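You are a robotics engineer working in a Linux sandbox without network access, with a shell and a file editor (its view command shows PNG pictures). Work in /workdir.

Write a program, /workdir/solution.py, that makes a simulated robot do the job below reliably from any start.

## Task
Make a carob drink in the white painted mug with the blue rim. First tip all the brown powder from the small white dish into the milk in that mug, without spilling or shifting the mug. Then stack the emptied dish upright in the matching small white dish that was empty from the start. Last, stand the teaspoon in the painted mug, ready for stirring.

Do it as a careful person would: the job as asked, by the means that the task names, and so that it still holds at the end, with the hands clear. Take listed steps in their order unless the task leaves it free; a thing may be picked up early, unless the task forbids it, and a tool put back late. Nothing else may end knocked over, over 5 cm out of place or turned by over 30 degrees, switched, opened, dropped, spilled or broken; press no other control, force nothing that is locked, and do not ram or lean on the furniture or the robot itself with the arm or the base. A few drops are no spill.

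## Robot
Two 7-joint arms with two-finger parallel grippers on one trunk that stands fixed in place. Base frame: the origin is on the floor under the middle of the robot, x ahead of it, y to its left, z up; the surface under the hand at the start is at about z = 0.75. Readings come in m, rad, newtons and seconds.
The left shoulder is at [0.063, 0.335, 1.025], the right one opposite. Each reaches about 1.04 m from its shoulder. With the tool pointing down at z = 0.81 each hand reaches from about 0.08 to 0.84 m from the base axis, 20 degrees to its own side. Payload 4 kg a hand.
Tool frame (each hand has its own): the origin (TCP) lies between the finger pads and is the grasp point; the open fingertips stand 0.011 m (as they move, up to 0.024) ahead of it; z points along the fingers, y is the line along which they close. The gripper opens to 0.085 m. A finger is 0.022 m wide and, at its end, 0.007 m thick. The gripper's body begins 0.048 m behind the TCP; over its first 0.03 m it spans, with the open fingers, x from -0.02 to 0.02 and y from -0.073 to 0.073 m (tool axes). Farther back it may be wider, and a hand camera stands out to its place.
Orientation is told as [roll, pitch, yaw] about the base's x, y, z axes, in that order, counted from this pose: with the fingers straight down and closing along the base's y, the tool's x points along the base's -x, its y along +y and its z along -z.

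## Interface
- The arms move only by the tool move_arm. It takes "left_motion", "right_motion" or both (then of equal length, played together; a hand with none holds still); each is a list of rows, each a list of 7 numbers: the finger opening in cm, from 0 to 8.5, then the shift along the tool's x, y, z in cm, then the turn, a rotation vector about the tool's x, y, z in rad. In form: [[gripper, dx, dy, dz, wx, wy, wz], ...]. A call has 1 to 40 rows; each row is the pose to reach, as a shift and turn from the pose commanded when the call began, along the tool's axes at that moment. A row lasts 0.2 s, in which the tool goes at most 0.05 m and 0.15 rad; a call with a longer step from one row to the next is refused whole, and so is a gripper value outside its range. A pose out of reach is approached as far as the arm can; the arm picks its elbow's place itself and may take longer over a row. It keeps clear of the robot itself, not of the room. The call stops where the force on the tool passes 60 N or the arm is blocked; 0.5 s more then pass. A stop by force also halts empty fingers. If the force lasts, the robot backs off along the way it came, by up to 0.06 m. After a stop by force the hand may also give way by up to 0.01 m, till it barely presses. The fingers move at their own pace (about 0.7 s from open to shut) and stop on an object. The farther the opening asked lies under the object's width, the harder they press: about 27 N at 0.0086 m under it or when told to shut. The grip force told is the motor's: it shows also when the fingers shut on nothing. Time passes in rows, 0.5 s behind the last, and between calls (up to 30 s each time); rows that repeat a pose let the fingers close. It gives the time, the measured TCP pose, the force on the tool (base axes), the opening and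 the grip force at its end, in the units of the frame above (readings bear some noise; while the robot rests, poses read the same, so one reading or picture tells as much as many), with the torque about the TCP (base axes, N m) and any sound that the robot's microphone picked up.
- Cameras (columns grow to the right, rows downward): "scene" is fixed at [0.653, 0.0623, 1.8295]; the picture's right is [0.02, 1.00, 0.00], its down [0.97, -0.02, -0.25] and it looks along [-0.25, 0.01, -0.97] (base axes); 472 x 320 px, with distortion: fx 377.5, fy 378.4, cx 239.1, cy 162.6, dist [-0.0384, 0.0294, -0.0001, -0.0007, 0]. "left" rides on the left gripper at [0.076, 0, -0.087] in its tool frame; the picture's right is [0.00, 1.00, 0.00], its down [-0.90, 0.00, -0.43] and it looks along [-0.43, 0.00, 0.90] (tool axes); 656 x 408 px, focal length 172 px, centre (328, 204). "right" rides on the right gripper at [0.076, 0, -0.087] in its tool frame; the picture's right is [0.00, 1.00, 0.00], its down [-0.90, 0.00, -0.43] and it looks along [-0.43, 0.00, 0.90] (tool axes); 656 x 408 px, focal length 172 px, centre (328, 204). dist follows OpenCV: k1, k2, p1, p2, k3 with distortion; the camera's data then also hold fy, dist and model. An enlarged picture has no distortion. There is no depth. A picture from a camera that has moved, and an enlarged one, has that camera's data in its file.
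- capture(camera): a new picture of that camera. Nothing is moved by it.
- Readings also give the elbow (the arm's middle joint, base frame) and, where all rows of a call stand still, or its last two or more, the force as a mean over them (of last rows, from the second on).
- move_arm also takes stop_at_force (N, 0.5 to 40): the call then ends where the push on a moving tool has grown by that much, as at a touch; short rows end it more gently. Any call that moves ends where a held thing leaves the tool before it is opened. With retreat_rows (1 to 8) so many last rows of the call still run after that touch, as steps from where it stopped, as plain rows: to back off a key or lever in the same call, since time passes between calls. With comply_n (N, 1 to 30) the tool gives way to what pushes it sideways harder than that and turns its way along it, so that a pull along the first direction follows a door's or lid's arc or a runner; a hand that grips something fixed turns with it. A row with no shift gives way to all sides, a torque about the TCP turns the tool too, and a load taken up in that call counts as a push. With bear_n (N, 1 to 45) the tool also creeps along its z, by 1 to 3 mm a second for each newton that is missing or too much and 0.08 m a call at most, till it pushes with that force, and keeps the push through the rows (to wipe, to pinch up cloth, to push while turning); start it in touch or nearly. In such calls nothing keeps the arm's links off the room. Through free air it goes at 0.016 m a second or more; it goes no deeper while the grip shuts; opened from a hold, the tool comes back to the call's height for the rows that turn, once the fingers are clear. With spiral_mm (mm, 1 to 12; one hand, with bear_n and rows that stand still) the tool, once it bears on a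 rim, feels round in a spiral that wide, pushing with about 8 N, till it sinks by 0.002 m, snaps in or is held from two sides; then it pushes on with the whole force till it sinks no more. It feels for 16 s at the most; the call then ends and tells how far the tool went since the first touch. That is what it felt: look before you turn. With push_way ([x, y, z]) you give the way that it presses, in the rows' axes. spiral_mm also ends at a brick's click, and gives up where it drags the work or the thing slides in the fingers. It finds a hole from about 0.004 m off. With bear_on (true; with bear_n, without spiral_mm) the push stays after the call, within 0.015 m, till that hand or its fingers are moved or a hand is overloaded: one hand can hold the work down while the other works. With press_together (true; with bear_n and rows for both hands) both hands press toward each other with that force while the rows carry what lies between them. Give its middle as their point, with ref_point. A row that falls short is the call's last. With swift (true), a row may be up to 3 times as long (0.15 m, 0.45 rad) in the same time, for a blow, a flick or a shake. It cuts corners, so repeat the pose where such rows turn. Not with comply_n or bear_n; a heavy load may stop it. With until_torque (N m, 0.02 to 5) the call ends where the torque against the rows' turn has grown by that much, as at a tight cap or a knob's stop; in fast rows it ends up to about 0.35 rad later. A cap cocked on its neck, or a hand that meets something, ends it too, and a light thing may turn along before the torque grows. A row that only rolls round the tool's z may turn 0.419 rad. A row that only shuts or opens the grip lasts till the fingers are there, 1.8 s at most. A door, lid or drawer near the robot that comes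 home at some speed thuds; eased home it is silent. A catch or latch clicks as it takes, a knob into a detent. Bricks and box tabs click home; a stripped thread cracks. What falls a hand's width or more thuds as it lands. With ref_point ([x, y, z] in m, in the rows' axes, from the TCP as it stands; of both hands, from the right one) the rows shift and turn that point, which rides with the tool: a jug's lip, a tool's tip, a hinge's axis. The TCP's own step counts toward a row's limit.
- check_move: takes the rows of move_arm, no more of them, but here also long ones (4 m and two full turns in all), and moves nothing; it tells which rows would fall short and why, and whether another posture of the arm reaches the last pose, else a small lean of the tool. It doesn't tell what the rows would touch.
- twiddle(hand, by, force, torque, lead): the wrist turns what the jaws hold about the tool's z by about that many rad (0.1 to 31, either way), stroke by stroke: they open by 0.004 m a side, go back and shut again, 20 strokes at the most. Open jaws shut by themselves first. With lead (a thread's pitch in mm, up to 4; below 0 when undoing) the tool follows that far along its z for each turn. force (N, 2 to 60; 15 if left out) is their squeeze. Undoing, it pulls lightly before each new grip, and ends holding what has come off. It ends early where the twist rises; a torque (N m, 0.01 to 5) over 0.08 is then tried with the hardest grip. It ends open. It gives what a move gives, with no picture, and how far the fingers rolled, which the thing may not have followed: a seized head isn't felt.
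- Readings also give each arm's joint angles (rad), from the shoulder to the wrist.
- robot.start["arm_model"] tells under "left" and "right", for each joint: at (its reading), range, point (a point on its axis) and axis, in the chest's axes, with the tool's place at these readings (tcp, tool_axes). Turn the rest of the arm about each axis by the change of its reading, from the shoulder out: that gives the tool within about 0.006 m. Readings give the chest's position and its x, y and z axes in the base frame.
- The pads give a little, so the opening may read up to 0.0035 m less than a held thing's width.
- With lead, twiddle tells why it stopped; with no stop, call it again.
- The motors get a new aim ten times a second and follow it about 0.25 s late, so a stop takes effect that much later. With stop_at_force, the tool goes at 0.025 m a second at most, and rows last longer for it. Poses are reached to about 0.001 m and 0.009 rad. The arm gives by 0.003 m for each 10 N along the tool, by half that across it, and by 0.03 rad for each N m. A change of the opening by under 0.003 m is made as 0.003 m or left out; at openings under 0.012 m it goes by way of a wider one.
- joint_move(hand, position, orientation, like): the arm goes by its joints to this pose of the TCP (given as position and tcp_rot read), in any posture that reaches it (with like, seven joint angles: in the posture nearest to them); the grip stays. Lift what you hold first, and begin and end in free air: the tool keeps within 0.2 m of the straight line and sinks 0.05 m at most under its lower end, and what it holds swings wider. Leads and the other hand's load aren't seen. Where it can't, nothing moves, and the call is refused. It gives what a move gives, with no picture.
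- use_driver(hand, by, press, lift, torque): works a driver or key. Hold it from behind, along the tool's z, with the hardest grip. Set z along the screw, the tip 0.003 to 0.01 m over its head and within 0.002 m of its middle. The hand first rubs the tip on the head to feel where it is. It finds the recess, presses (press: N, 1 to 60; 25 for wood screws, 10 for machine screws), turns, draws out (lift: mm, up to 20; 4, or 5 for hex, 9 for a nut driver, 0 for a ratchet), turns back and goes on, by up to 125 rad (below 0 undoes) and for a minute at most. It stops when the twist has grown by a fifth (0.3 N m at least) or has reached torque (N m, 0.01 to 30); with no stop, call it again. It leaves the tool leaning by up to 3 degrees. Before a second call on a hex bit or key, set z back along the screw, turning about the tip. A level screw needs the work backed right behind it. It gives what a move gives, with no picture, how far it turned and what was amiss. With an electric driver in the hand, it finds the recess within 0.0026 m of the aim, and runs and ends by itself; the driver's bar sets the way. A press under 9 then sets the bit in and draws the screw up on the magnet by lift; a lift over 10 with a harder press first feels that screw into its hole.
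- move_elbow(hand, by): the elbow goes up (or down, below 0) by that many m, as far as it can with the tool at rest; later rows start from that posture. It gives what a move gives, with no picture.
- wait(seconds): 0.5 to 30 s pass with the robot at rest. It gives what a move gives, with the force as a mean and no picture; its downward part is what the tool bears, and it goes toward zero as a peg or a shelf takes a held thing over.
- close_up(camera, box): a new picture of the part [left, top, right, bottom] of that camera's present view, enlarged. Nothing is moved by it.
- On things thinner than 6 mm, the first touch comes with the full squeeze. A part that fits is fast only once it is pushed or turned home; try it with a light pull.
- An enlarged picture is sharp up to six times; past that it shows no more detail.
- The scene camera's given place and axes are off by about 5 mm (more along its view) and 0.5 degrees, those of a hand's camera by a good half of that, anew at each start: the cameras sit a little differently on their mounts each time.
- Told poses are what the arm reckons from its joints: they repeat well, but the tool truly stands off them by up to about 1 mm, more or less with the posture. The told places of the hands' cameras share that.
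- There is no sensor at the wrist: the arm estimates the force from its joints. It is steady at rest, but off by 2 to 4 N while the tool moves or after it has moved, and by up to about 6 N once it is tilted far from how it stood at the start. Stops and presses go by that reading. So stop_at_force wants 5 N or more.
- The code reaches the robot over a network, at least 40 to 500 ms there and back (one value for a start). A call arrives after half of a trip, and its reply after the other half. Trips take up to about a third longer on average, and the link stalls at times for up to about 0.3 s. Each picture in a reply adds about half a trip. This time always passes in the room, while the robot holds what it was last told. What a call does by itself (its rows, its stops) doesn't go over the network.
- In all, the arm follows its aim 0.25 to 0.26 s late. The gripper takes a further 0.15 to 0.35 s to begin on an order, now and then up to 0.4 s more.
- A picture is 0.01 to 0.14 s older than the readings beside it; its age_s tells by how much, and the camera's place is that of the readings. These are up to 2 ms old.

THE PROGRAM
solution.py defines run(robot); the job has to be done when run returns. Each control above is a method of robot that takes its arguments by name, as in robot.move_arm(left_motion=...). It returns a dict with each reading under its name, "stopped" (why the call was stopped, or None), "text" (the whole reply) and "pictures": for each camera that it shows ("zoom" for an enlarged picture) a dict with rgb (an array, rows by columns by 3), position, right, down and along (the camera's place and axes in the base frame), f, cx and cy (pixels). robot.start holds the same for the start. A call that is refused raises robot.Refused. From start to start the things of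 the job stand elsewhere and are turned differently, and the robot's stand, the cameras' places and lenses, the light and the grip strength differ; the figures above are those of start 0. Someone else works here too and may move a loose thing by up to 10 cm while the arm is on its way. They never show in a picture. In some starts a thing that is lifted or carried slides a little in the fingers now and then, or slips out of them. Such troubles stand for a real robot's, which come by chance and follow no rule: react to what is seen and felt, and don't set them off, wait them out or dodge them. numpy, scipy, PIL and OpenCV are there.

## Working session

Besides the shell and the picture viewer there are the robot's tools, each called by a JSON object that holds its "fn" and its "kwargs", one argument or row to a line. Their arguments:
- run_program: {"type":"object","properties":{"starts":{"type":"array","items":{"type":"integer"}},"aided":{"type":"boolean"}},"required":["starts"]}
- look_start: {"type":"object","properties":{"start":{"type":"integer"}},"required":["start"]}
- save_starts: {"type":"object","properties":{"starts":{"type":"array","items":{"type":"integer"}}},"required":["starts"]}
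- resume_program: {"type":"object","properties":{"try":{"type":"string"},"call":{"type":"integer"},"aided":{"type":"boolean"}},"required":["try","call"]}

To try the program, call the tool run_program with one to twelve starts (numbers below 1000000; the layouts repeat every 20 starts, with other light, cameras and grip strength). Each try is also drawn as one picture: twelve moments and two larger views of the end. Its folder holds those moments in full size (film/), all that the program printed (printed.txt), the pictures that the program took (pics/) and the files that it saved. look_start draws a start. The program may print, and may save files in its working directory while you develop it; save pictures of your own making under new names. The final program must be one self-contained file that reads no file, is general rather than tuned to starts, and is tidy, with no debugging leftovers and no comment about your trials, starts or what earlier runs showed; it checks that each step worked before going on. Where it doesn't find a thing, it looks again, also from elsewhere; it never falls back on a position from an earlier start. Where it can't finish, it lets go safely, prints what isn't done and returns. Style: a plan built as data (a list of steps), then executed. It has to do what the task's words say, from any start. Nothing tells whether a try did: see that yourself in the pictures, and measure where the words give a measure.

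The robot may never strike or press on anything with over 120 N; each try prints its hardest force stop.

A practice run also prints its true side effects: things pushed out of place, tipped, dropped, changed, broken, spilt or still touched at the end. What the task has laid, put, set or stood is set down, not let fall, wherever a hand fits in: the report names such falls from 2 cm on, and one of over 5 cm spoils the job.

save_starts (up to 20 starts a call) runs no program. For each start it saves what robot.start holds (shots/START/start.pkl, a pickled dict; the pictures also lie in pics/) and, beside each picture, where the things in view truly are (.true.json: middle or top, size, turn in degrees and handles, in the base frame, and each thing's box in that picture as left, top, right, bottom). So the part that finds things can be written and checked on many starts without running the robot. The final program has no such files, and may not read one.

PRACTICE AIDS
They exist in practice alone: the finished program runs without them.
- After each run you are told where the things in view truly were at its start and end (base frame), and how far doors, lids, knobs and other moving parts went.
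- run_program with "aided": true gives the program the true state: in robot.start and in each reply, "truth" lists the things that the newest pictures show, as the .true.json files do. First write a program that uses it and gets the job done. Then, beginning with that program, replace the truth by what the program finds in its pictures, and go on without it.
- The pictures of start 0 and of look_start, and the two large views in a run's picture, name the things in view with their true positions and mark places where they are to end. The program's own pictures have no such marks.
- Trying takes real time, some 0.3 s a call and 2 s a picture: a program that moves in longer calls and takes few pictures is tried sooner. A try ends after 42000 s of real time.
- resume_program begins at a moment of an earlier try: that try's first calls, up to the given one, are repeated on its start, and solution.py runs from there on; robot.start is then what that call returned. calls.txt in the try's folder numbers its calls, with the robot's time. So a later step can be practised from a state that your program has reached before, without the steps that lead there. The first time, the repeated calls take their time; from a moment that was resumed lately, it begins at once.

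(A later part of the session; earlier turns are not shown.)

```bash
cd /workdir && cat dev/parts/1_* dev/parts/2_* dev/parts/3_*
```

```text
"""Make a carob drink: tip the powder into the mug, stack the dishes, stand the spoon in the mug.

The job is the list PLAN at the end of this file. Things are found by fitting their outlines to
the pictures; hand poses are chosen by playing the arm's motion through against a height map.
Lengths are in metres, angles in radians, and poses are 4 x 4 matrices.
"""
import copy
import itertools
import math
from collections import defaultdict
from dataclasses import dataclass, replace
from functools import cache, partial
from math import pi, radians
from typing import Callable

import cv2
import numpy as np
from scipy import ndimage
from scipy.spatial.distance import cdist
from scipy.spatial.transform import Rotation

TABLE_Z = 0.75
WORK_AREA = (np.array([0.22, -0.66]), np.array([1.10, 0.66]))
MAP_CELL = 0.008
BROWN = 0.22  # least log ratio of red to blue of the powder, against the table

DISH_RADIUS, DISH_MOUTH_RADIUS, DISH_FOOT_RADIUS, DISH_HEIGHT = 0.0425, 0.039, 0.038, 0.026
DISH_FLARE = radians(10)
NESTED_HEIGHT = 0.021  # foot of the upper dish over the foot of the lower one
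MUG_RADIUS, MUG_INNER_RADIUS, MUG_HEIGHT, MUG_FLOOR = 0.0405, 0.036, 0.103, 0.006
DRY_DEPTH = 0.011  # how far under the mug's rim the fingers may go
HANDLE_LINE = np.array([(46, 0, 89), (55, 0, 91), (65, 0, 86), (71, 0, 75), (73, 0, 62), (70, 0, 50),
                        (62, 0, 42), (48, 0, 34)]) / 1000
# The spoon as it lies, from the handle's end to the tip: place along it, half width, height.
SPOON_PROFILE = np.array([
    (-70, 0, 2), (-69, 2.8, 2), (-66, 4.3, 1.5), (-55, 4.2, 1.2), (-45, 4.1, 1.8), (-35, 3.8, 3.5),
    (-20, 3.2, 7), (0, 2.3, 11), (13, 1.8, 13), (20, 2, 13), (24, 3.5, 11.5), (27, 7.8, 10),
    (31, 10.8, 9.5), (38, 13.4, 9.5), (46, 14.3, 9.5), (54, 13.2, 9.5), (62, 10.2, 9.5),
    (68, 5.4, 9.5), (70, 0, 9.5)]) / 1000
SPOON_SLOPE = radians(71)  # as it is set into the mug

FINGER_TIP, FINGER_HALF_WIDTH = 0.024, 0.011
CAMERA_PLACE = np.array([0.0763, 0.0, -0.086])
CAMERA_AXES = np.array([[0, 1, 0], [-0.9028, 0, -0.43], [-0.43, 0, 0.9028]])
# Spheres that cover the hand with its jaws ajar, the two finger pads first: x, y, z, radius.
HAND = np.array([(0, side * y, z, radius) for y, z, radius in
                 ((10, 11, 12), (20, -18, 18), (36, -40, 18), (50, -66, 18), (28, -85, 26)) for side in (1, -1)]
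                + [(0, 0, -50, 22), (0, 0, -100, 40), (0, 0, -140, 46), (0, 0, -190, 50), (0, 0, -250, 50),
                   (0, 0, -310, 65), (82, 0, -100, 20), (55, 0, -105, 16)]) / 1000
ARM_RADII = np.r_[HAND[:, 3], np.full(10, 0.06)]
EASY_POSTURE = (-0.3, 0.0, 0.0, 2.0, -0.8, 1.2, 1.8)
WIDE_OPEN, AJAR = 0.085, 0.022
EMPTY_GRIP, WIDEST_GRIP = 0.0012, 0.013
ON_EDGE = 0.0045  # a narrower grip holds the spoon's handle by its flat faces
EASY_REACH = 0.58
FREE_AIR_Z = 1.12

# Paces, as the shift and the turn of one row.
BRISK, CARRYING, GENTLE = (0.04, 0.12), (0.025, 0.09), (0.012, 0.07)
POURING, EASING, CREEPING = (0.01, 0.044), (0.003, 0.03), (0.0008, 0.02)
CARRY_HEIGHT = 0.13  # of a carried thing over the table, clear of the mug
LOW_HEIGHT = 0.04  # the same, over open table
PATIENCE = 12  # the weight of setbacks at which a step is given up
SPECK = 2e-6  # an area of powder too small to be a crumb
OVERVIEW = (128, 10, 528, 259)  # the part of a hand camera's field that lies ahead of the gripper
BEAM = 5  # routes that the planner follows up for each hold
NEW_GRIP_COST = 30
LEAD = 3  # stretches that lead up to a motion
X, Y, Z = np.eye(3)


# ---------------------------------------------------------------------------- geometry

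def pose(rotation=np.eye(3), place=(0, 0, 0)):
    """One pose, or a stack of them."""
    rotation, place = np.asarray(rotation), np.asarray(place)
    result = np.zeros(np.broadcast_shapes(rotation.shape[:-2], place.shape[:-1]) + (4, 4))
    result[..., :3, :3], result[..., :3, 3], result[..., 3, 3] = rotation, place, 1
    return result


def turn(axis, angle):
    return pose(Rotation.from_rotvec(np.multiply.outer(angle, axis)).as_matrix())


def shift(by):
    return pose(place=by)


def raised(poses, by):
    return shift(np.multiply.outer(by, Z)) @ poses


def apply(poses, points):
    """The points (n x 3) as each of the poses places them."""
    return points @ np.swapaxes(poses[..., :3, :3], -1, -2) + poses[..., None, :3, 3]


def pinned(orientation, point, place):
    """The pose of this orientation that brings its own `point` to `place`."""
    return shift(place) @ orientation @ shift(-np.asarray(point))


def difference(start, end):
    """Shift and rotation vector from one pose to another, in base axes."""
    rotation = end[..., :3, :3] @ np.swapaxes(start[..., :3, :3], -1, -2)
    return end[..., :3, 3] - start[..., :3, 3], Rotation.from_matrix(rotation).as_rotvec()


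def apart(start, end):
    """Distance and angle between poses."""
    return tuple(np.linalg.norm(part, axis=-1) for part in difference(start, end))


def displaced(start, by, about):
    return pose(Rotation.from_rotvec(about).as_matrix() @ start[..., :3, :3], start[..., :3, 3] + by)


def between(start, end, share):
    return displaced(start, *(part * share for part in difference(start, end)))


def unit(vectors):
    return vectors / np.maximum(np.linalg.norm(vectors, axis=-1, keepdims=True), 1e-12)


def circle(radius, height, count=48):
    angle = np.arange(count) * 2 * pi / count
    return np.column_stack([radius * np.cos(angle), radius * np.sin(angle), np.full(count, height)])


def grid(low, high, cell, z):
    """Points of a level grid, indexed by x and then by y."""
    x, y = (np.arange(a, b + cell / 2, cell) for a, b in zip(low, high))
    return np.stack(np.broadcast_arrays(x[:, None], y[None, :], z), axis=-1)


def tilt_of(place):
    return math.acos(np.clip(place[2, 2], -1, 1))


# ---------------------------------------------------------------------------- seeing

class View:
    """A picture and the camera that took it."""

    def __init__(self, picture):
        self.eye = np.array(picture["position"], float)
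        self.axes = np.array([picture["right"], picture["down"], picture["along"]], float)
        self.focal = np.array([picture["f"], picture.get("fy", picture["f"])])
        self.centre = np.array([picture["cx"], picture["cy"]]) - 0.5
        self.distortion = picture.get("dist")
        self.log = np.log(np.asarray(picture["rgb"], np.float32) + 16)
        self.size = np.array(self.log.shape[1::-1])
        self.clear = np.ones(self.log.shape[:2], np.float32)  # 0 where the robot is in the way

    def moved(self, by):
        """Move the camera by a transform of the base frame."""
        self.eye, self.axes = by[:3, :3] @ self.eye + by[:3, 3], self.axes @ by[:3, :3].T
        return self

    def project(self, points):
        local = (points - self.eye) @ self.axes.T
        flat = local[..., :2] / np.maximum(local[..., 2:], 1e-3)
        if self.distortion is not None:
            square = np.minimum((flat ** 2).sum(-1, keepdims=True), 1.5)
            flat = flat * (1 + self.distortion[0] * square + self.distortion[1] * square ** 2)
        return flat * self.focal + self.centre

    def scale(self, point):
        """Pixels per metre at a point."""
        return self.focal[0] / max((point - self.eye) @ self.axes[2], 0.03)

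    def sample(self, image, points, border=cv2.BORDER_CONSTANT):
        """The values that an image of this view has where it shows the points."""
        pixels = np.clip(self.project(points), -9, 9999).astype(np.float32)
        values = cv2.remap(image, pixels.reshape(-1, *pixels.shape[-2:]), None, cv2.INTER_LINEAR,
                           borderMode=border)
        return values.reshape(points.shape[:-1] + image.shape[2:])

    def hide_hull(self, corners):
        cv2.fillConvexPoly(self.clear, cv2.convexHull(self.project(corners).round().astype(np.int32)), 0)

    def hide_spheres(self, centres, radii, depth):
        for centre, radius in zip(centres, radii):
            if (centre - self.eye) @ self.axes[2] > radius and math.dist(centre, self.eye) < depth + radius:
                ray = unit(centre - self.eye)
                side = unit(np.cross(ray, self.axes[0]))
                self.hide_hull(centre + circle(radius, 0, 16) @ [side, np.cross(ray, side), ray])

    def bare(self):
        """An image that is 1 where the view shows a wide plain surface, such as the table."""
        plain = (np.linalg.norm(edge_field(self.log, 1.2, 0.02), axis=-1) < 0.5).astype(np.uint8)
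        plain = cv2.morphologyEx(plain, cv2.MORPH_OPEN, cv2.getStructuringElement(cv2.MORPH_ELLIPSE, (7, 7)))
        _, labels, stats, _ = cv2.connectedComponentsWithStats(plain, connectivity=4)
        wide = plain * (stats[labels, cv2.CC_STAT_AREA] > 0.05 * plain.size)
        return cv2.dilate(wide, np.ones((3, 3), np.uint8)) * self.clear

    def redness(self, near):
        """An image of how much redder (below 0: bluer) the view is than the table near a place."""
        red, _, blue = cv2.split(cv2.GaussianBlur(self.log, (0, 0), 0.8))
        around = near + np.vstack([circle(radius, 0) for radius in (0.05, 0.06, 0.075)])
        around = around[self.sample(self.clear, around) > 0.99]
        return red - blue - np.median(self.sample(red - blue, around) if len(around) else red - blue)


def edge_field(log_image, blur, faint):
    """Direction of the edge at each pixel as a doubled angle; its length runs to 1 for a clear edge."""
    mixed = cv2.GaussianBlur(cv2.transform(log_image, np.float32([[.3, .5, .2], [.4, 0, -.4]])), (0, 0), blur)
    across, down = (cv2.Scharr(mixed, cv2.CV_32F, *order, scale=blur / 32) for order in ((1, 0), (0, 1)))
    aa, dd, ad = (across ** 2).sum(-1), (down ** 2).sum(-1), (across * down).sum(-1)
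    return np.dstack([aa - dd, 2 * ad]) / (aa + dd + faint ** 2)[..., None]


@dataclass
class Outline:
    """The edge of a thing, as one side of a thin tube that runs through the points."""
    points: np.ndarray
    tangents: np.ndarray
    tube: np.ndarray
    headings: tuple = (0.0,)

    def moved(self, by):
        return replace(self, points=apply(by, self.points), tangents=self.tangents @ by[:3, :3].T)

    def match(self, view, edges, poses):
        """For each pose, how well each point of the outline lies on an edge."""
        points = apply(poses, self.points)
        tangents = self.tangents @ np.swapaxes(poses[..., :3, :3], -1, -2)
        points = points + unit(np.cross(points - view.eye, tangents)) * self.tube[:, None]
        u, v = np.moveaxis(unit(view.project(points + 1e-4 * tangents) - view.project(points)), -1, 0)
        found = view.sample(edges, points)
        return found[..., 0] * (v * v - u * u) - found[..., 1] * 2 * u * v


def rim_outline(radius, height, wall):
    """The outer and the inner edge of a round rim."""
    points = np.tile(circle(radius - wall / 2, height - wall / 2), (2, 1))
    return Outline(points, unit(np.cross(Z, points)), np.repeat([wall / 2, -wall / 2], len(points) // 2))


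def curve_outline(corners, count, tube=0.0, headings=(0.0,)):
    """An outline of evenly spaced points along a line through the corners; of a tube, both sides."""
    length = np.r_[0, np.cumsum(np.linalg.norm(np.diff(corners, axis=0), axis=1))]
    along = np.linspace(0, length[-1], count)
    points = np.column_stack([np.interp(along, length, values) for values in corners.T])
    return Outline(points, unit(np.gradient(points, axis=0)), tube * (-1.0) ** np.arange(count), headings)


def pads_outline():
    """The edges of the open finger pads that the hand's camera sees, from that camera's place."""
    lines = [((9.8, 43.4, 10.1), (9.8, 47.9, 10.1)), ((10.9, 48.9, 7), (10.9, 48.9, -22)),
             ((5, 42.4, 12), (-5, 42.4, 12)), ((-10.9, 42.4, 6), (-10.9, 42.4, -19)),
             ((10.9, 44.9, -25.2), (10.9, 47.9, -25.2))]
    ends = np.array([np.multiply(line, (1, side, 1)) for line in lines for side in (1, -1)]) / 1000
    points = np.vstack([np.linspace(first, last, 8) for first, last in ends]) - CAMERA_PLACE
    return Outline(points, np.repeat(unit(ends[:, 1] - ends[:, 0]), 8, axis=0), np.zeros(len(points)))


ALL_ROUND = tuple(np.radians(np.arange(0, 360, 4)))
DISH_RIM = rim_outline(DISH_RADIUS, DISH_HEIGHT, 0.0035)
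MUG_RIM = rim_outline(MUG_RADIUS, MUG_HEIGHT, 0.003)
MUG_HANDLE = curve_outline(HANDLE_LINE, 48, 0.0045, ALL_ROUND)
SPOON_EDGE = curve_outline(np.vstack([SPOON_PROFILE * [1, -1, 1], SPOON_PROFILE[-2::-1]]), 80, 0, ALL_ROUND)
# A spoon rests level, overturned, or rolled a little to either side.
SPOON_EDGES = (SPOON_EDGE, SPOON_EDGE.moved(shift(0.015 * Z) @ turn(Y, radians(3.7)) @ turn(X, pi)),
               *(SPOON_EDGE.moved(pinned(turn(X, radians(roll)), 0.007 * Z, 0.007 * Z)) for roll in (16, -16)))
PAD_EDGES = pads_outline()


@dataclass
class Fit:
    pose: np.ndarray
    score: float  # mean match of the part in view
    seen: float  # share of the outline in view


def fit(view, outline, guess, play, pivot=None, faint=0.008, pull=0.01):
    """Fit an outline to a view. `play` is how far the guess may be off along and about the pivot's axes."""
    pivot = guess if pivot is None else pivot
    random = np.random.default_rng(0)
    play = np.asarray(play, float)
    scale = view.scale(apply(guess, outline.points).mean(0))

    def poses(tries):
        offsets = pose(Rotation.from_rotvec(tries[:, 3:] * play[3:]).as_matrix(), tries[:, :3] * play[:3])
        return pivot @ offsets @ (np.linalg.inv(pivot) @ guess)

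    tries = np.zeros((1, 6))
    for blur, fresh in ((0.0007, 2000), (0.0004, 3000), (0.0003, 0)):
        tries = np.vstack([tries[:1], random.normal(size=(fresh, 6))]) if fresh else tries
        edges = edge_field(view.log, max(blur * scale, 0.9), faint) * view.clear[..., None]
        for _ in range(7):
            merit = outline.match(view, edges, poses(tries)).mean(1) - pull * (tries ** 2 * (play > 0)).sum(1)
            best = tries[np.argsort(-merit)[:30]]
            first, second, third = best[random.integers(len(best), size=(3, 300))]
            tries = np.vstack([best, first + 0.6 * (second - third) + 0.02 * random.normal(size=first.shape)])
    result = poses(best[:1])
    seen = view.sample(view.clear, apply(result, outline.points)).mean()
    return Fit(result[0], outline.match(view, edges, result).mean() / max(seen, 0.05), seen)


def candidates(views, outline, low, high, count):
    """The likeliest poses of a thing that stands on the table between two corners, best first."""
    cell, level, margin = 0.002, 0.004, 38
    places = grid(low, high, cell, TABLE_Z)
    rows, columns = places.shape[:2]
    points, tangents = outline.points[::2], outline.tangents[::2]
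    points = points + np.cross(tangents, Z) * outline.tube[::2, None]
    levels = np.round(points[:, 2] / level)
    layers = []
    for view in views:
        layers.append({})
        for index in set(levels):
            plane = grid(low - margin * cell, high + (margin + 1) * cell, cell,
                         TABLE_Z + points[levels == index, 2].mean())
            smooth = cv2.GaussianBlur(view.log, (0, 0), max(0.3, 0.3 * cell * view.scale(plane.mean((0, 1)))))
            edges = edge_field(view.sample(smooth, plane, cv2.BORDER_REPLICATE), 0.7, 0.012)
            layers[-1][index] = cv2.split(edges * view.sample(view.clear, plane)[..., None])
    best, best_heading = np.zeros((2, rows, columns), np.float32)
    for angle in outline.headings:
        offsets = np.round(apply(turn(Z, angle), points)[:, :2] / cell).astype(int) + margin
        doubled = 2 * (np.arctan2(tangents[:, 1], tangents[:, 0]) + angle)
        total = np.zeros_like(best)
        for layer in layers:
            score = np.zeros_like(best)
            for (row, column), index, direction in zip(offsets, levels, doubled):
                for part, weight in zip(layer[index], (math.cos(direction), -math.sin(direction))):
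                    cv2.scaleAdd(part[row:row + rows, column:column + columns], weight, score, score)
            # The cameras disagree by some millimetres, so each one's peaks are widened.
            score = np.maximum(score / len(points), 0) ** 2
            total += score + 4 * cv2.dilate(score, np.ones((7, 7), np.uint8))
        best_heading[total > best] = angle
        best = np.maximum(best, total)
    found = []
    while len(found) < count and best.max() > 0.1:
        row, column = np.unravel_index(best.argmax(), best.shape)
        found.append(shift(places[row, column]) @ turn(Z, float(best_heading[row, column])))
        cv2.circle(best, (int(column), int(row)), 20, 0, -1)
    return found


def height_map(views):
    """How high things may stand on each cell (up to where a camera sees past), and which cells are table."""
    masks = [view.bare() for view in views]
    seen_past = np.array([sum(view.sample(mask, grid(*WORK_AREA, MAP_CELL, TABLE_Z + z)) > 0.5
                              for view, mask in zip(views, masks)) for z in np.arange(0, 0.22, MAP_CELL)])
    regions, _ = ndimage.label(ndimage.binary_erosion(seen_past[0] > len(views) / 2, np.ones((3, 3))))
    table = regions == 1 + np.bincount(regions.ravel(), minlength=2)[1:].argmax()
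    # A short gap in a column is a part made of glass.
    free = ndimage.minimum_filter1d(seen_past, 4, axis=0, origin=-2, mode="nearest") > 0
    heights = np.logical_and.accumulate(~free).sum(0) * MAP_CELL
    heights[:table.any(1).argmax() + 3] = 0  # the floor in front of the table
    return heights, table


# ---------------------------------------------------------------------------- the things

def redness(view, place, points):
    """How much redder than the table the view is at those points of a thing that it shows."""
    points = apply(place, points)
    points = points[view.sample(view.clear, points) > 0.99]
    if not len(points):
        return np.zeros(1)
    return view.sample(view.redness(np.r_[place[:2, 3], TABLE_Z]), points)


def brown_share(view, place):
    floor = np.vstack([circle(radius, 0.012, int(radius * 2000)) for radius in np.arange(0.002, 0.024, 0.003)])
    return (redness(view, place, floor) > BROWN).mean()


def white_rim(view, place):
    return abs(np.median(redness(view, place, DISH_RIM.points))) < 0.1


def looks_like_full_dish(view, place):
    return white_rim(view, place) and brown_share(view, place) > 0.08


def looks_like_empty_dish(view, place):
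    return white_rim(view, place) and brown_share(view, place) < 0.04


def looks_like_mug(view, place):
    return np.percentile(redness(view, place, MUG_RIM.points), 30) < -0.03


def looks_like_spoon(view, place):
    """Above 0 for colourless steel with edges across its length, and few edges round about it."""
    if abs(np.median(redness(view, place, SPOON_PROFILE * [1, 0, 1]))) > BROWN:
        return 0.0
    edges = edge_field(view.log, max(0.0006 * view.scale(place[:3, 3]), 0.9), 0.02) * view.clear[..., None]
    around = circle(1, 0.008) * [0.088, 0.026, 1]
    around[:, 1] *= 1 + 5 * around[:, 0]
    busy = view.sample(np.linalg.norm(edges, axis=-1), apply(place, around)).mean()
    points = apply(place, SPOON_EDGE.points)
    pixels = view.project(points)
    lengthwise = unit(np.gradient(pixels, axis=0)) @ unit(pixels[len(pixels) // 2] - pixels[0])
    weights = (1 - lengthwise ** 2) * view.sample(view.clear, points) + 1e-6
    across = max(np.average(outline.match(view, edges, place[None])[0], weights=weights)
                 for outline in SPOON_EDGES)
    return max(across - busy - 0.1, 0.0)


@dataclass(eq=False)
class Thing:
    name: str
    outlines: tuple  # one for each way that it may lie, the usual one first
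    looks_right: Callable  # how much a view of a pose is like it; 0 if not at all
    posts: list  # upright cylinders that it fills as it stands: x, radius, height
    spheres: np.ndarray = None  # what it fills in a hand: x, y, z, radius
    play_in_hand: tuple = None  # how far it may settle in a grip, along and about its axes
    pose: np.ndarray = None  # where it was last seen
    lost: bool = True  # it has to be looked for

    def __post_init__(self):
        self.outline = self.outlines[0]

    def is_round(self):
        return len(self.outline.headings) == 1

    def matches(self, found, strictness=1.0):
        """Whether a fit is good enough. Shiny steel shows less of its outline than a rim does."""
        return found.seen > 0.3 and found.score > strictness * (0.64 if self.is_round() else 0.5)

    def tip(self):
        return self.outline.points[self.outline.points[:, 0].argmax()] * [1, 0, 1]

    def play(self, by):
        """Room for a fit of the thing as it stands on the table."""
        return [by, by, 0, 0, 0, 0 if self.is_round() else 10 * by]


def make_things():
    ring = np.array([(*centre, 0.018) for centre in (*circle(0.028, DISH_HEIGHT / 2, 8), DISH_HEIGHT / 2 * Z)])
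    row = np.array([(x, 0, 0.007, radius) for x, radius in
                    ((-0.03, 0.008), (-0.01, 0.008), (0.012, 0.009), (0.036, 0.015), (0.056, 0.015))])
    dish = [(0, DISH_RADIUS, DISH_HEIGHT)]
    mug = [(0, MUG_RADIUS, MUG_HEIGHT), (0.052, 0.012, 0.096), (0.068, 0.012, 0.09)]
    spoon = [(x, 0.016, 0.014) for x in np.linspace(-0.056, 0.056, 5)]
    return [Thing("painted mug", (MUG_RIM,), looks_like_mug, mug),
            Thing("empty dish", (DISH_RIM,), looks_like_empty_dish, dish),
            Thing("powder dish", (DISH_RIM,), looks_like_full_dish, dish, ring, (.004, .0015, .001, .06, .06, 0)),
            Thing("teaspoon", SPOON_EDGES, looks_like_spoon, spoon, row,
                  (.003, .001, .001, .02, .03, .03))]


def turned_to_handle(views, mug):
    """The mug's pose with its x axis through the handle."""
    turns = turn(Z, np.array(MUG_HANDLE.headings))
    score = np.zeros(len(turns))
    for view in views:
        rim = fit(view, MUG_RIM, mug, [0.005, 0.005, 0, 0, 0, 0]).pose
        edges = edge_field(view.log, 0.9, 0.012) * view.clear[..., None]
        view = copy.copy(view)
        view.clear = view.clear.copy()
        view.hide_hull(apply(rim, np.vstack([circle(MUG_RADIUS + 0.004, z) for z in (0, MUG_HEIGHT)])))
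        beside = view.sample(view.clear, apply(rim @ turns, MUG_HANDLE.points))
        score += ((MUG_HANDLE.match(view, edges, rim @ turns) - 0.2) * beside).mean(1)
    return mug @ turns[score.argmax()]


def handle_over_rim(views, mug):
    """The best match, in all of the views at once, of a spoon's handle that leans on the mug's rim."""
    bearing, lean, skew = np.radians(list(itertools.product(range(0, 360, 2), (22, 30, 38), range(-20, 21, 10)))).T
    leaning = (turn(Z, bearing) @ shift((MUG_INNER_RADIUS - 0.001, 0, MUG_HEIGHT))
               @ turn(Z, skew) @ turn(Y, pi / 2 + lean) @ shift(0.04 * X))
    handles = [curve_outline(np.array([-0.066 * X, -0.025 * X]), 24, half) for half in (0.001, 0.0025, 0.004)]
    score = np.zeros(len(leaning))
    for view in views:
        rim = fit(view, MUG_RIM, mug, [0.005, 0.005, 0, 0, 0, 0]).pose
        edges = edge_field(view.log, 0.0007 * view.scale(rim[:3, 3]), 0.02) * view.clear[..., None]
        score += np.max([handle.match(view, edges, rim @ leaning).mean(1) for handle in handles], axis=0)
    return Fit(mug @ leaning[score.argmax()], score.max() / len(views), 1.0)
```

```bash
cd /workdir && cat dev/parts/4_* dev/parts/5_*
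```

```text
# ---------------------------------------------------------------------------- the robot

class Setback(Exception):
    """A step did not go as meant, and may be tried again."""
    weight = 1


class NoWay(Setback):
    """There is no going on without starting afresh."""
    weight = 3


class Moved(Setback):
    """A thing has to be looked for again."""

    def __init__(self, thing, how="is no longer where it was"):
        super().__init__(f"the {thing.name} {how}")
        thing.lost = True


class Chain:
    """The kinematics of one arm, for many postures at once."""

    def __init__(self, model, chest):
        self.chest, self.tool = chest, pose(np.transpose(model["tool_axes"]), model["tcp"])
        self.rest, self.points = np.array(model["at"]), np.array(model["point"])
        self.axes = unit(np.array(model["axis"]))
        self.low, self.high = np.transpose(model["range"])

    def place(self, joints):
        """The tool's pose, and a point and the axis of each joint."""
        frame, points, axes = self.chest, [], []
        for angle, point, axis in zip((joints - self.rest).T, self.points, self.axes):
            rotation = turn(axis, angle)
            rotation[:, :3, 3] = point - rotation[:, :3, :3] @ point
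            frame = frame @ rotation
            points.append(frame[:, :3, :3] @ point + frame[:, :3, 3])
            axes.append(frame[:, :3, :3] @ axis)
        return frame @ self.tool, np.stack(points, 1), np.stack(axes, 1)

    def advance(self, joints, goal):
        """Postures a step nearer to the goal by the least joint motion, and where their joints were."""
        tool, points, axes = self.place(joints)
        error = np.hstack([goal[:, :3, 3] - tool[:, :3, 3],
                           np.cross(tool[:, :3, :3], goal[:, :3, :3], axis=1).sum(2) / 2])
        columns = np.concatenate([np.cross(axes, tool[:, None, :3, 3] - points), axes], axis=2)
        jacobian = np.swapaxes(columns, 1, 2)
        off_limits = 0.5 * (np.clip(joints, self.low + 0.22, self.high - 0.22) - joints)[..., None]
        rest = np.linalg.solve(jacobian @ columns + 2e-4 * np.eye(6), error[..., None] - jacobian @ off_limits)
        change = (off_limits + columns @ rest)[..., 0]
        change /= np.maximum(abs(change).max(1, keepdims=True) / 0.4, 1)
        return np.clip(joints + change, self.low + 0.03, self.high - 0.03), points

    def strain(self, joints):
        """How near postures are to the joints' ends, to a straight elbow or to a straight wrist."""
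        room = np.column_stack([joints - self.low, self.high - joints, 0.55 * joints[:, 3], abs(joints[:, 5]) + 0.05])
        return (np.maximum(1 - room / 0.45, 0) ** 2).sum(1)


def arm_spheres(tool, joint_points):
    """Centres of the spheres that cover the hand, the forearm and the upper arm."""
    shoulder, elbow, wrist = (joint_points[..., None, index, :] for index in (1, 3, 5))
    share = np.linspace(0.2, 1, 5)[:, None]
    centres = [apply(tool, HAND[:, :3]), wrist + (elbow - wrist) * share, elbow + (shoulder - elbow) * share]
    return np.concatenate(centres, axis=-2)


def gripper_hulls(opening):
    """Corners of convex pieces that cover what the hand's camera sees of its own gripper."""
    tip, inner = FINGER_TIP - 0.012 * (opening / WIDE_OPEN) ** 2, opening / 2
    sections = [(0.012, inner - 0.001, inner + 0.009, tip + 0.001),
                (0.012, inner - 0.001, inner + 0.016, tip - 0.036),
                (0.017, inner, inner + 0.03, tip - 0.044), (0.016, 0.006, 0.05 + inner / 2, -0.046),
                (0.02, 0.005, 0.06 + inner / 4, -0.055), (0.02, -0.01, 0.073, -0.075)]
    for side in (1, -1):
        rings = [list(itertools.product((x, -x), (side * near, side * far), [z])) for x, near, far, z in sections]
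        yield from (np.array(first + second) for first, second in zip(rings, rings[1:]))


class Camera:
    def __init__(self, robot, name, arm=None):
        self.robot, self.name, self.arm = robot, name, arm
        picture = robot.start.get("pictures", {}).get(name) or robot.capture(camera=name)["pictures"][name]
        self.whole = View(picture).moved(np.linalg.inv(self.carrier()))
        self.correction = None  # from where the camera is said to sit on its hand to where it does

    def carrier(self):
        return self.arm.pose if self.arm else np.eye(4)

    def take(self, box=None):
        """A view of the part [left, top, right, bottom] of the camera's field, or of all of it."""
        if box is None:
            picture = self.robot.capture(camera=self.name)["pictures"][self.name]
        else:
            picture = self.robot.close_up(camera=self.name, box=[int(edge) for edge in box])["pictures"]["zoom"]
        if self.correction is None:
            return View(picture)
        return View(picture).moved(self.arm.pose @ self.correction @ np.linalg.inv(self.arm.pose))

    def calibrate(self):
        """Find how a hand's camera sits on its mount, from where it sees the wide open finger pads."""
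        if self.correction is None and self.arm.width > WIDE_OPEN - 0.001:
            place = self.arm.pose @ shift(CAMERA_PLACE)
            view = self.take(self.frame(apply(place, PAD_EDGES.points), 0.008))
            found = fit(view, PAD_EDGES, place, [.0025, .0025, .003, .003, .003, .003], faint=0.03, pull=0.002)
            if found.score > 0.8:
                self.correction = shift(CAMERA_PLACE) @ np.linalg.inv(found.pose) @ self.arm.pose

    def frame(self, points, margin):
        """The box that holds the points with a margin; None where they lie out of the field."""
        view = copy.copy(self.whole).moved(self.carrier())
        pixels = view.project(points)
        if ((pixels > 0) & (pixels < view.size)).all(1).mean() < 0.3:
            return None
        pixels = np.clip(pixels, 0, view.size)
        extent = np.ptp(pixels, axis=0) + 2 * margin * view.scale(points.mean(0))
        size = view.size * np.clip((extent / view.size).max(), 1 / 6, 1)
        corner = np.clip((pixels.min(0) + pixels.max(0) - size) / 2, 0, view.size - size)
        return np.r_[corner, corner + size].round()


class Arm:
    def __init__(self, robot, name):
        self.robot, self.name, self.side = robot, name, 1 if name == "left" else -1
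        start = robot.start
        self.chain = Chain(start["arm_model"][name],
                           pose(np.transpose(start["chest axes"]), start["chest position"]))
        self.read(start)
        self.opening = min(self.width, WIDE_OPEN)
        self.held = None  # the thing in the fingers
        self.hold = None  # its pose in the tool frame
        self.camera = Camera(robot, name, self)

    def read(self, reply):
        rotation = Rotation.from_euler("xyz", reply[f"{self.name}_tcp_rot"]).as_matrix()
        self.pose = pose(rotation @ np.diag([-1, 1, -1]), reply[f"{self.name}_position"])
        self.joints = np.array(reply[f"{self.name}_joint angles"])
        self.width = reply[f"{self.name}_grip_width"]

    def spheres(self):
        return arm_spheres(self.pose, self.chain.place(self.joints[None])[1][0]), ARM_RADII

    def rows(self, poses):
        relative = np.linalg.inv(self.pose) @ np.array(poses)
        rows = np.column_stack([np.full(len(poses), self.opening * 100), relative[:, :3, 3] * 100,
                                Rotation.from_matrix(relative[:, :3, :3]).as_rotvec()])
        return {f"{self.name}_motion": rows.round(5).tolist()}

    def can_follow(self, poses):
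        """Ask the robot about as much of a path as one question holds."""
        distance, angle = apart(np.array([self.pose, *poses[:-1]]), np.array(poses))
        count = min(40, ((distance.cumsum() < 3.9) & (angle.cumsum() < 3.9 * pi)).sum())
        return "fall short" not in self.robot.check_move(**self.rows(poses[:count]))["text"]

    def follow(self, poses, pace=BRISK, **options):
        """Move through the poses. True if a touch that was asked for ended the move."""
        steps = []
        for start, end in zip([self.pose, *poses], poses):
            count = max(1, math.ceil(max(np.divide(apart(start, end), pace)) - 1e-6))
            steps += [between(start, end, index / count) for index in range(1, count + 1)]
        for first in range(0, len(steps), 40):
            part = steps[first:first + 40]
            reply = self.robot.move_arm(**self.rows(part), **options)
            self.read(reply)
            if self.held:
                self.held.pose = self.pose @ self.hold
                if self.width < EMPTY_GRIP:
                    lost, self.held = self.held, None
                    raise Moved(lost, "slipped out of the fingers")
            if reply["stopped"] and "stop_at_force" in options:
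                return True
            distance, angle = apart(part[-1], self.pose)
            if distance > 0.012 or angle > 0.05:
                raise Setback(f"the {self.name} hand stopped {distance:.3f} m and {angle:.2f} rad short")
        return False

    def swing_to(self, goal):
        """Rise into free air and go from there to a pose by the joints, in an easy posture."""
        while self.pose[2, 3] < FREE_AIR_Z:
            self.rise(0.06, BRISK)
        posture = np.array([EASY_POSTURE])
        for _ in range(40):
            posture = self.chain.advance(posture, goal[None])[0]
        angles = Rotation.from_matrix(goal[:3, :3] @ np.diag([-1, 1, -1])).as_euler("xyz")
        self.read(self.robot.joint_move(hand=self.name, position=goal[:3, 3].tolist(),
                                        orientation=angles.tolist(), like=posture[0].tolist()))

    def rise(self, by, pace=GENTLE):
        """Go up; an arm that is nearly straight has to come in a little for that."""
        inward = -0.4 * unit(self.pose[:3, 3] * [1, 1, 0]) if self.joints[3] < 0.45 else 0
        self.follow([shift(by * (Z + inward)) @ self.pose], pace)

    def rise_clear(self):
        """Go up till the fingertips and what they hold are at carrying height."""
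        lowest = apply(self.held.pose, self.held.spheres[:, :3])[:, 2].min() - 0.01 if self.held else np.inf
        lack = TABLE_Z + CARRY_HEIGHT - min(lowest, self.pose[2, 3] - FINGER_TIP)
        if lack > 0.005:
            self.rise(lack, CARRYING)

    def touch_down(self, at_most):
        """Lower the hand till it feels something. False if it never does."""
        return self.follow([raised(self.pose, -at_most)], CREEPING, stop_at_force=5)

    def set_fingers(self, opening):
        self.opening = opening
        self.follow([self.pose])

    def let_go(self):
        self.held = None
        self.set_fingers(AJAR)


# ---------------------------------------------------------------------------- choosing motions

@dataclass
class Motion:
    """A family of tool paths: path(hold, *choice), where `hold` is the thing's pose in the tool."""
    path: Callable
    choices: tuple  # the values that each parameter may take
    dislike: Callable = lambda *choice: 0.0
    load: Thing = None  # what the hand carries
    target: Thing = None  # what the fingertips and the load are meant to come close to
    optional: bool = False  # it can also be made after taking a new grip


@dataclass
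class Route:
    """A way for an arm through some motions."""
    arm: Arm
    hold: np.ndarray
    cost: float
    joints: np.ndarray  # the posture at its end
    legs: tuple = ()  # for each motion, the choice and the poses, with those that lead up to it

    def end(self):
        return self.legs[-1][1][-1] if self.legs else self.arm.pose


class Surroundings:
    """What an arm has to keep clear of."""

    def __init__(self, job, arm, handled):
        self.clutter, self.other_arm = job.clutter, job.other(arm).spheres()
        self.things = [thing for thing in job.things if thing is not handled and not thing.lost]
        self.front_edge = WORK_AREA[0][0] + job.room.any(1).argmax() * MAP_CELL

    def brink(self, centres):
        """How much nearer to the table's edge carried things are than is safe at their height."""
        return (1.5 * (centres[..., 2] - TABLE_Z) - (centres[..., 0] - self.front_edge)).max(1, initial=0)

    def gaps(self, centres, radii, delicate=0, target=None):
        """Each sphere's gap to what is around. The first few may near the table and the target."""
        room = centres[..., 2] - TABLE_Z
        room[:, :delicate] = np.inf
        for thing in self.things:
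            first = delicate if thing is target else 0
            for x, radius, top in thing.posts:
                offset = centres[:, first:] - (thing.pose @ [x, 0, top, 1])[:3]
                beside = np.hypot(offset[..., 0], offset[..., 1]) - radius
                distance = np.hypot(np.maximum(beside, 0), np.maximum(offset[..., 2], 0))
                room[:, first:] = np.minimum(room[:, first:], distance)
        others, other_radii = self.other_arm
        nearest = cdist(centres[:, ::3].reshape(-1, 3), others[::2]) - other_radii[::2] - 0.03
        room[:, ::3] = np.minimum(room[:, ::3], nearest.min(1).reshape(len(room), -1))
        cells = np.round((centres - [*WORK_AREA[0], TABLE_Z]) / MAP_CELL).astype(int)
        cells = np.clip(cells, 0, np.array(self.clutter.shape) - 1)
        return np.minimum(room, self.clutter[tuple(np.moveaxis(cells, -1, 0))]) - radii


def rehearse(chain, joints, paths, loads, surroundings, target):
    """Play tool paths through. Gives the cost of each (infinite if it fails) and the last postures.

    `loads` holds the spheres of the carried thing in the tool frame, for each path.
    """
    def gaps(tool, joint_points, delicate=0):
        centres = np.hstack([apply(tool, loads[alive, :, :3]), arm_spheres(tool, joint_points)])
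        return surroundings.gaps(centres, radii, delicate, target)

    joints, cost, strain = joints.copy(), np.zeros(len(paths)), np.zeros(len(paths))
    alive, radii = np.arange(len(paths)), np.r_[loads[0, :, 3], ARM_RADII]
    ample, least = 0.012 + 0.5 * radii, np.full((len(paths), len(radii)), np.inf)
    # A hand that stands close to something at the outset has the first stretch to get away.
    excused = np.maximum(ample - gaps(paths[:, 0], chain.place(joints)[1]), 0)
    for index in range(1, paths.shape[1]):
        start, end = paths[alive, index - 1], paths[alive, index]
        by, about = difference(start, end)
        count = math.ceil(max(abs(by).max() / 0.03, np.linalg.norm(about, axis=1).max() / 0.15))
        for share in [*np.linspace(0, 1, count + 1)[1:], 1]:
            tool = displaced(start, by * share, about * share)
            moved, joint_points = chain.advance(joints[alive], tool)
            cost[alive] += 0.15 * np.linalg.norm(moved - joints[alive], axis=1)
            joints[alive] = moved
            strain[alive] = np.maximum(strain[alive], chain.strain(moved))
            now = gaps(tool, joint_points, loads.shape[1] + 2 if index > LEAD else 0)
            least[alive] = np.minimum(least[alive], now + (index == 1) * (1 - share) * excused[alive])
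        cost[alive] += 3 * surroundings.brink(apply(end, loads[alive, :, :3]))
        distance, angle = apart(chain.place(joints[alive])[0], end)
        alive = alive[(distance < 0.004) & (angle < 0.03) & (least[alive].min(1) > 0)]
        if not len(alive):
            break
    total = np.full(len(paths), np.inf)
    total[alive] = (cost + 5 * strain + 4 * (np.maximum(1 - least / ample, 0) ** 2).sum(1))[alive]
    return total, joints


def led_up(start, paths):
    """The paths with poses in front that lead up to them, and which path each came from.

    The hand turns about the vertical the short way round and, if that is far, also the long way.
    """
    swing = difference(start, paths[:, 0])[1][:, 2]
    far = np.flatnonzero(abs(swing) > pi / 2)
    rows = np.r_[np.arange(len(paths)), far]
    extra = np.r_[np.zeros(len(paths)), -2 * pi * np.sign(swing[far])]
    lead = []
    for share in np.arange(LEAD) / LEAD:
        direct = between(start, paths[rows, 0], share)
        lead.append(displaced(direct, 0, np.outer(extra * share, Z)))
    return np.hstack([np.stack(lead, axis=1), paths[rows]]), rows


def extend(routes, motion, surroundings):
    """The cheapest ways to go on from these routes of one arm through one more motion to unlike postures."""
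    choices = np.array(list(itertools.product(*motion.choices)))
    spheres = motion.load.spheres if motion.load else np.zeros((0, 4))
    paths, origins, loads = [], [], []
    for number, route in enumerate(routes):
        plain = np.stack(np.broadcast_arrays(*motion.path(route.hold, *choices.T)), axis=1)
        led, rows = led_up(route.end(), plain)
        paths.append(led)
        origins += [(number, row) for row in rows]
        loads.append(np.column_stack([apply(route.hold, spheres[:, :3]), spheres[:, 3]]))
    paths, (parents, rows) = np.concatenate(paths), np.transpose(origins)
    joints = np.array([route.joints for route in routes])[parents]
    cost, joints = rehearse(routes[0].arm.chain, joints, paths, np.array(loads)[parents],
                            surroundings, motion.target)
    cost += np.array([route.cost for route in routes])[parents] + motion.dislike(*choices[rows].T)
    kept, ends = [], defaultdict(list)
    for index in np.argsort(cost)[:np.isfinite(cost).sum()]:
        route = routes[parents[index]]
        postures = ends[id(route.hold)]
        if (len(postures) < max(BEAM, 3 * BEAM / len(routes))
                and all(math.dist(joints[index], other) > 0.3 for other in postures)):
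            postures.append(joints[index])
            kept.append(replace(route, cost=cost[index], joints=joints[index],
                                legs=route.legs + ((choices[rows[index]], paths[index, 1:]),)))
    return kept


def best_routes(job, arms, thing, holds, motions):
    """Routes through the motions, best first. `holds` lists (cost, pose of the thing in the tool)."""
    found = []
    for arm in arms:
        surroundings = Surroundings(job, arm, thing)
        routes = [Route(arm, hold, cost, arm.joints) for cost, hold in holds]
        for motion in motions:
            without = [replace(route, cost=route.cost + NEW_GRIP_COST) for route in routes if motion.optional]
            routes = routes and extend(routes, motion, surroundings) + without
        found += routes
    return sorted(found, key=lambda route: route.cost)


def begin(job, arms, thing, holds, motions):
    """Take the best route that the robot confirms, as far as the first pose of its first motion.

    Gives the arm, the hold and the choice for that motion.
    """
    for route in best_routes(job, arms, thing, holds, motions):
        arm, (choice, poses) = route.arm, route.legs[0]
        if arm.can_follow([step for _, steps in route.legs for step in steps]):
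            if thing and not arm.held:
                arm.opening = AJAR
            arm.follow(poses[:LEAD], CARRYING if arm.held else BRISK)
            return arm, route.hold, choice
    raise NoWay("no clear way is within reach")


def carry(job, arm, *motions):
    """Begin motions with what the arm holds. Gives the choice for the first."""
    return begin(job, [arm], arm.held, [(0, arm.hold)], motions)[2]
```

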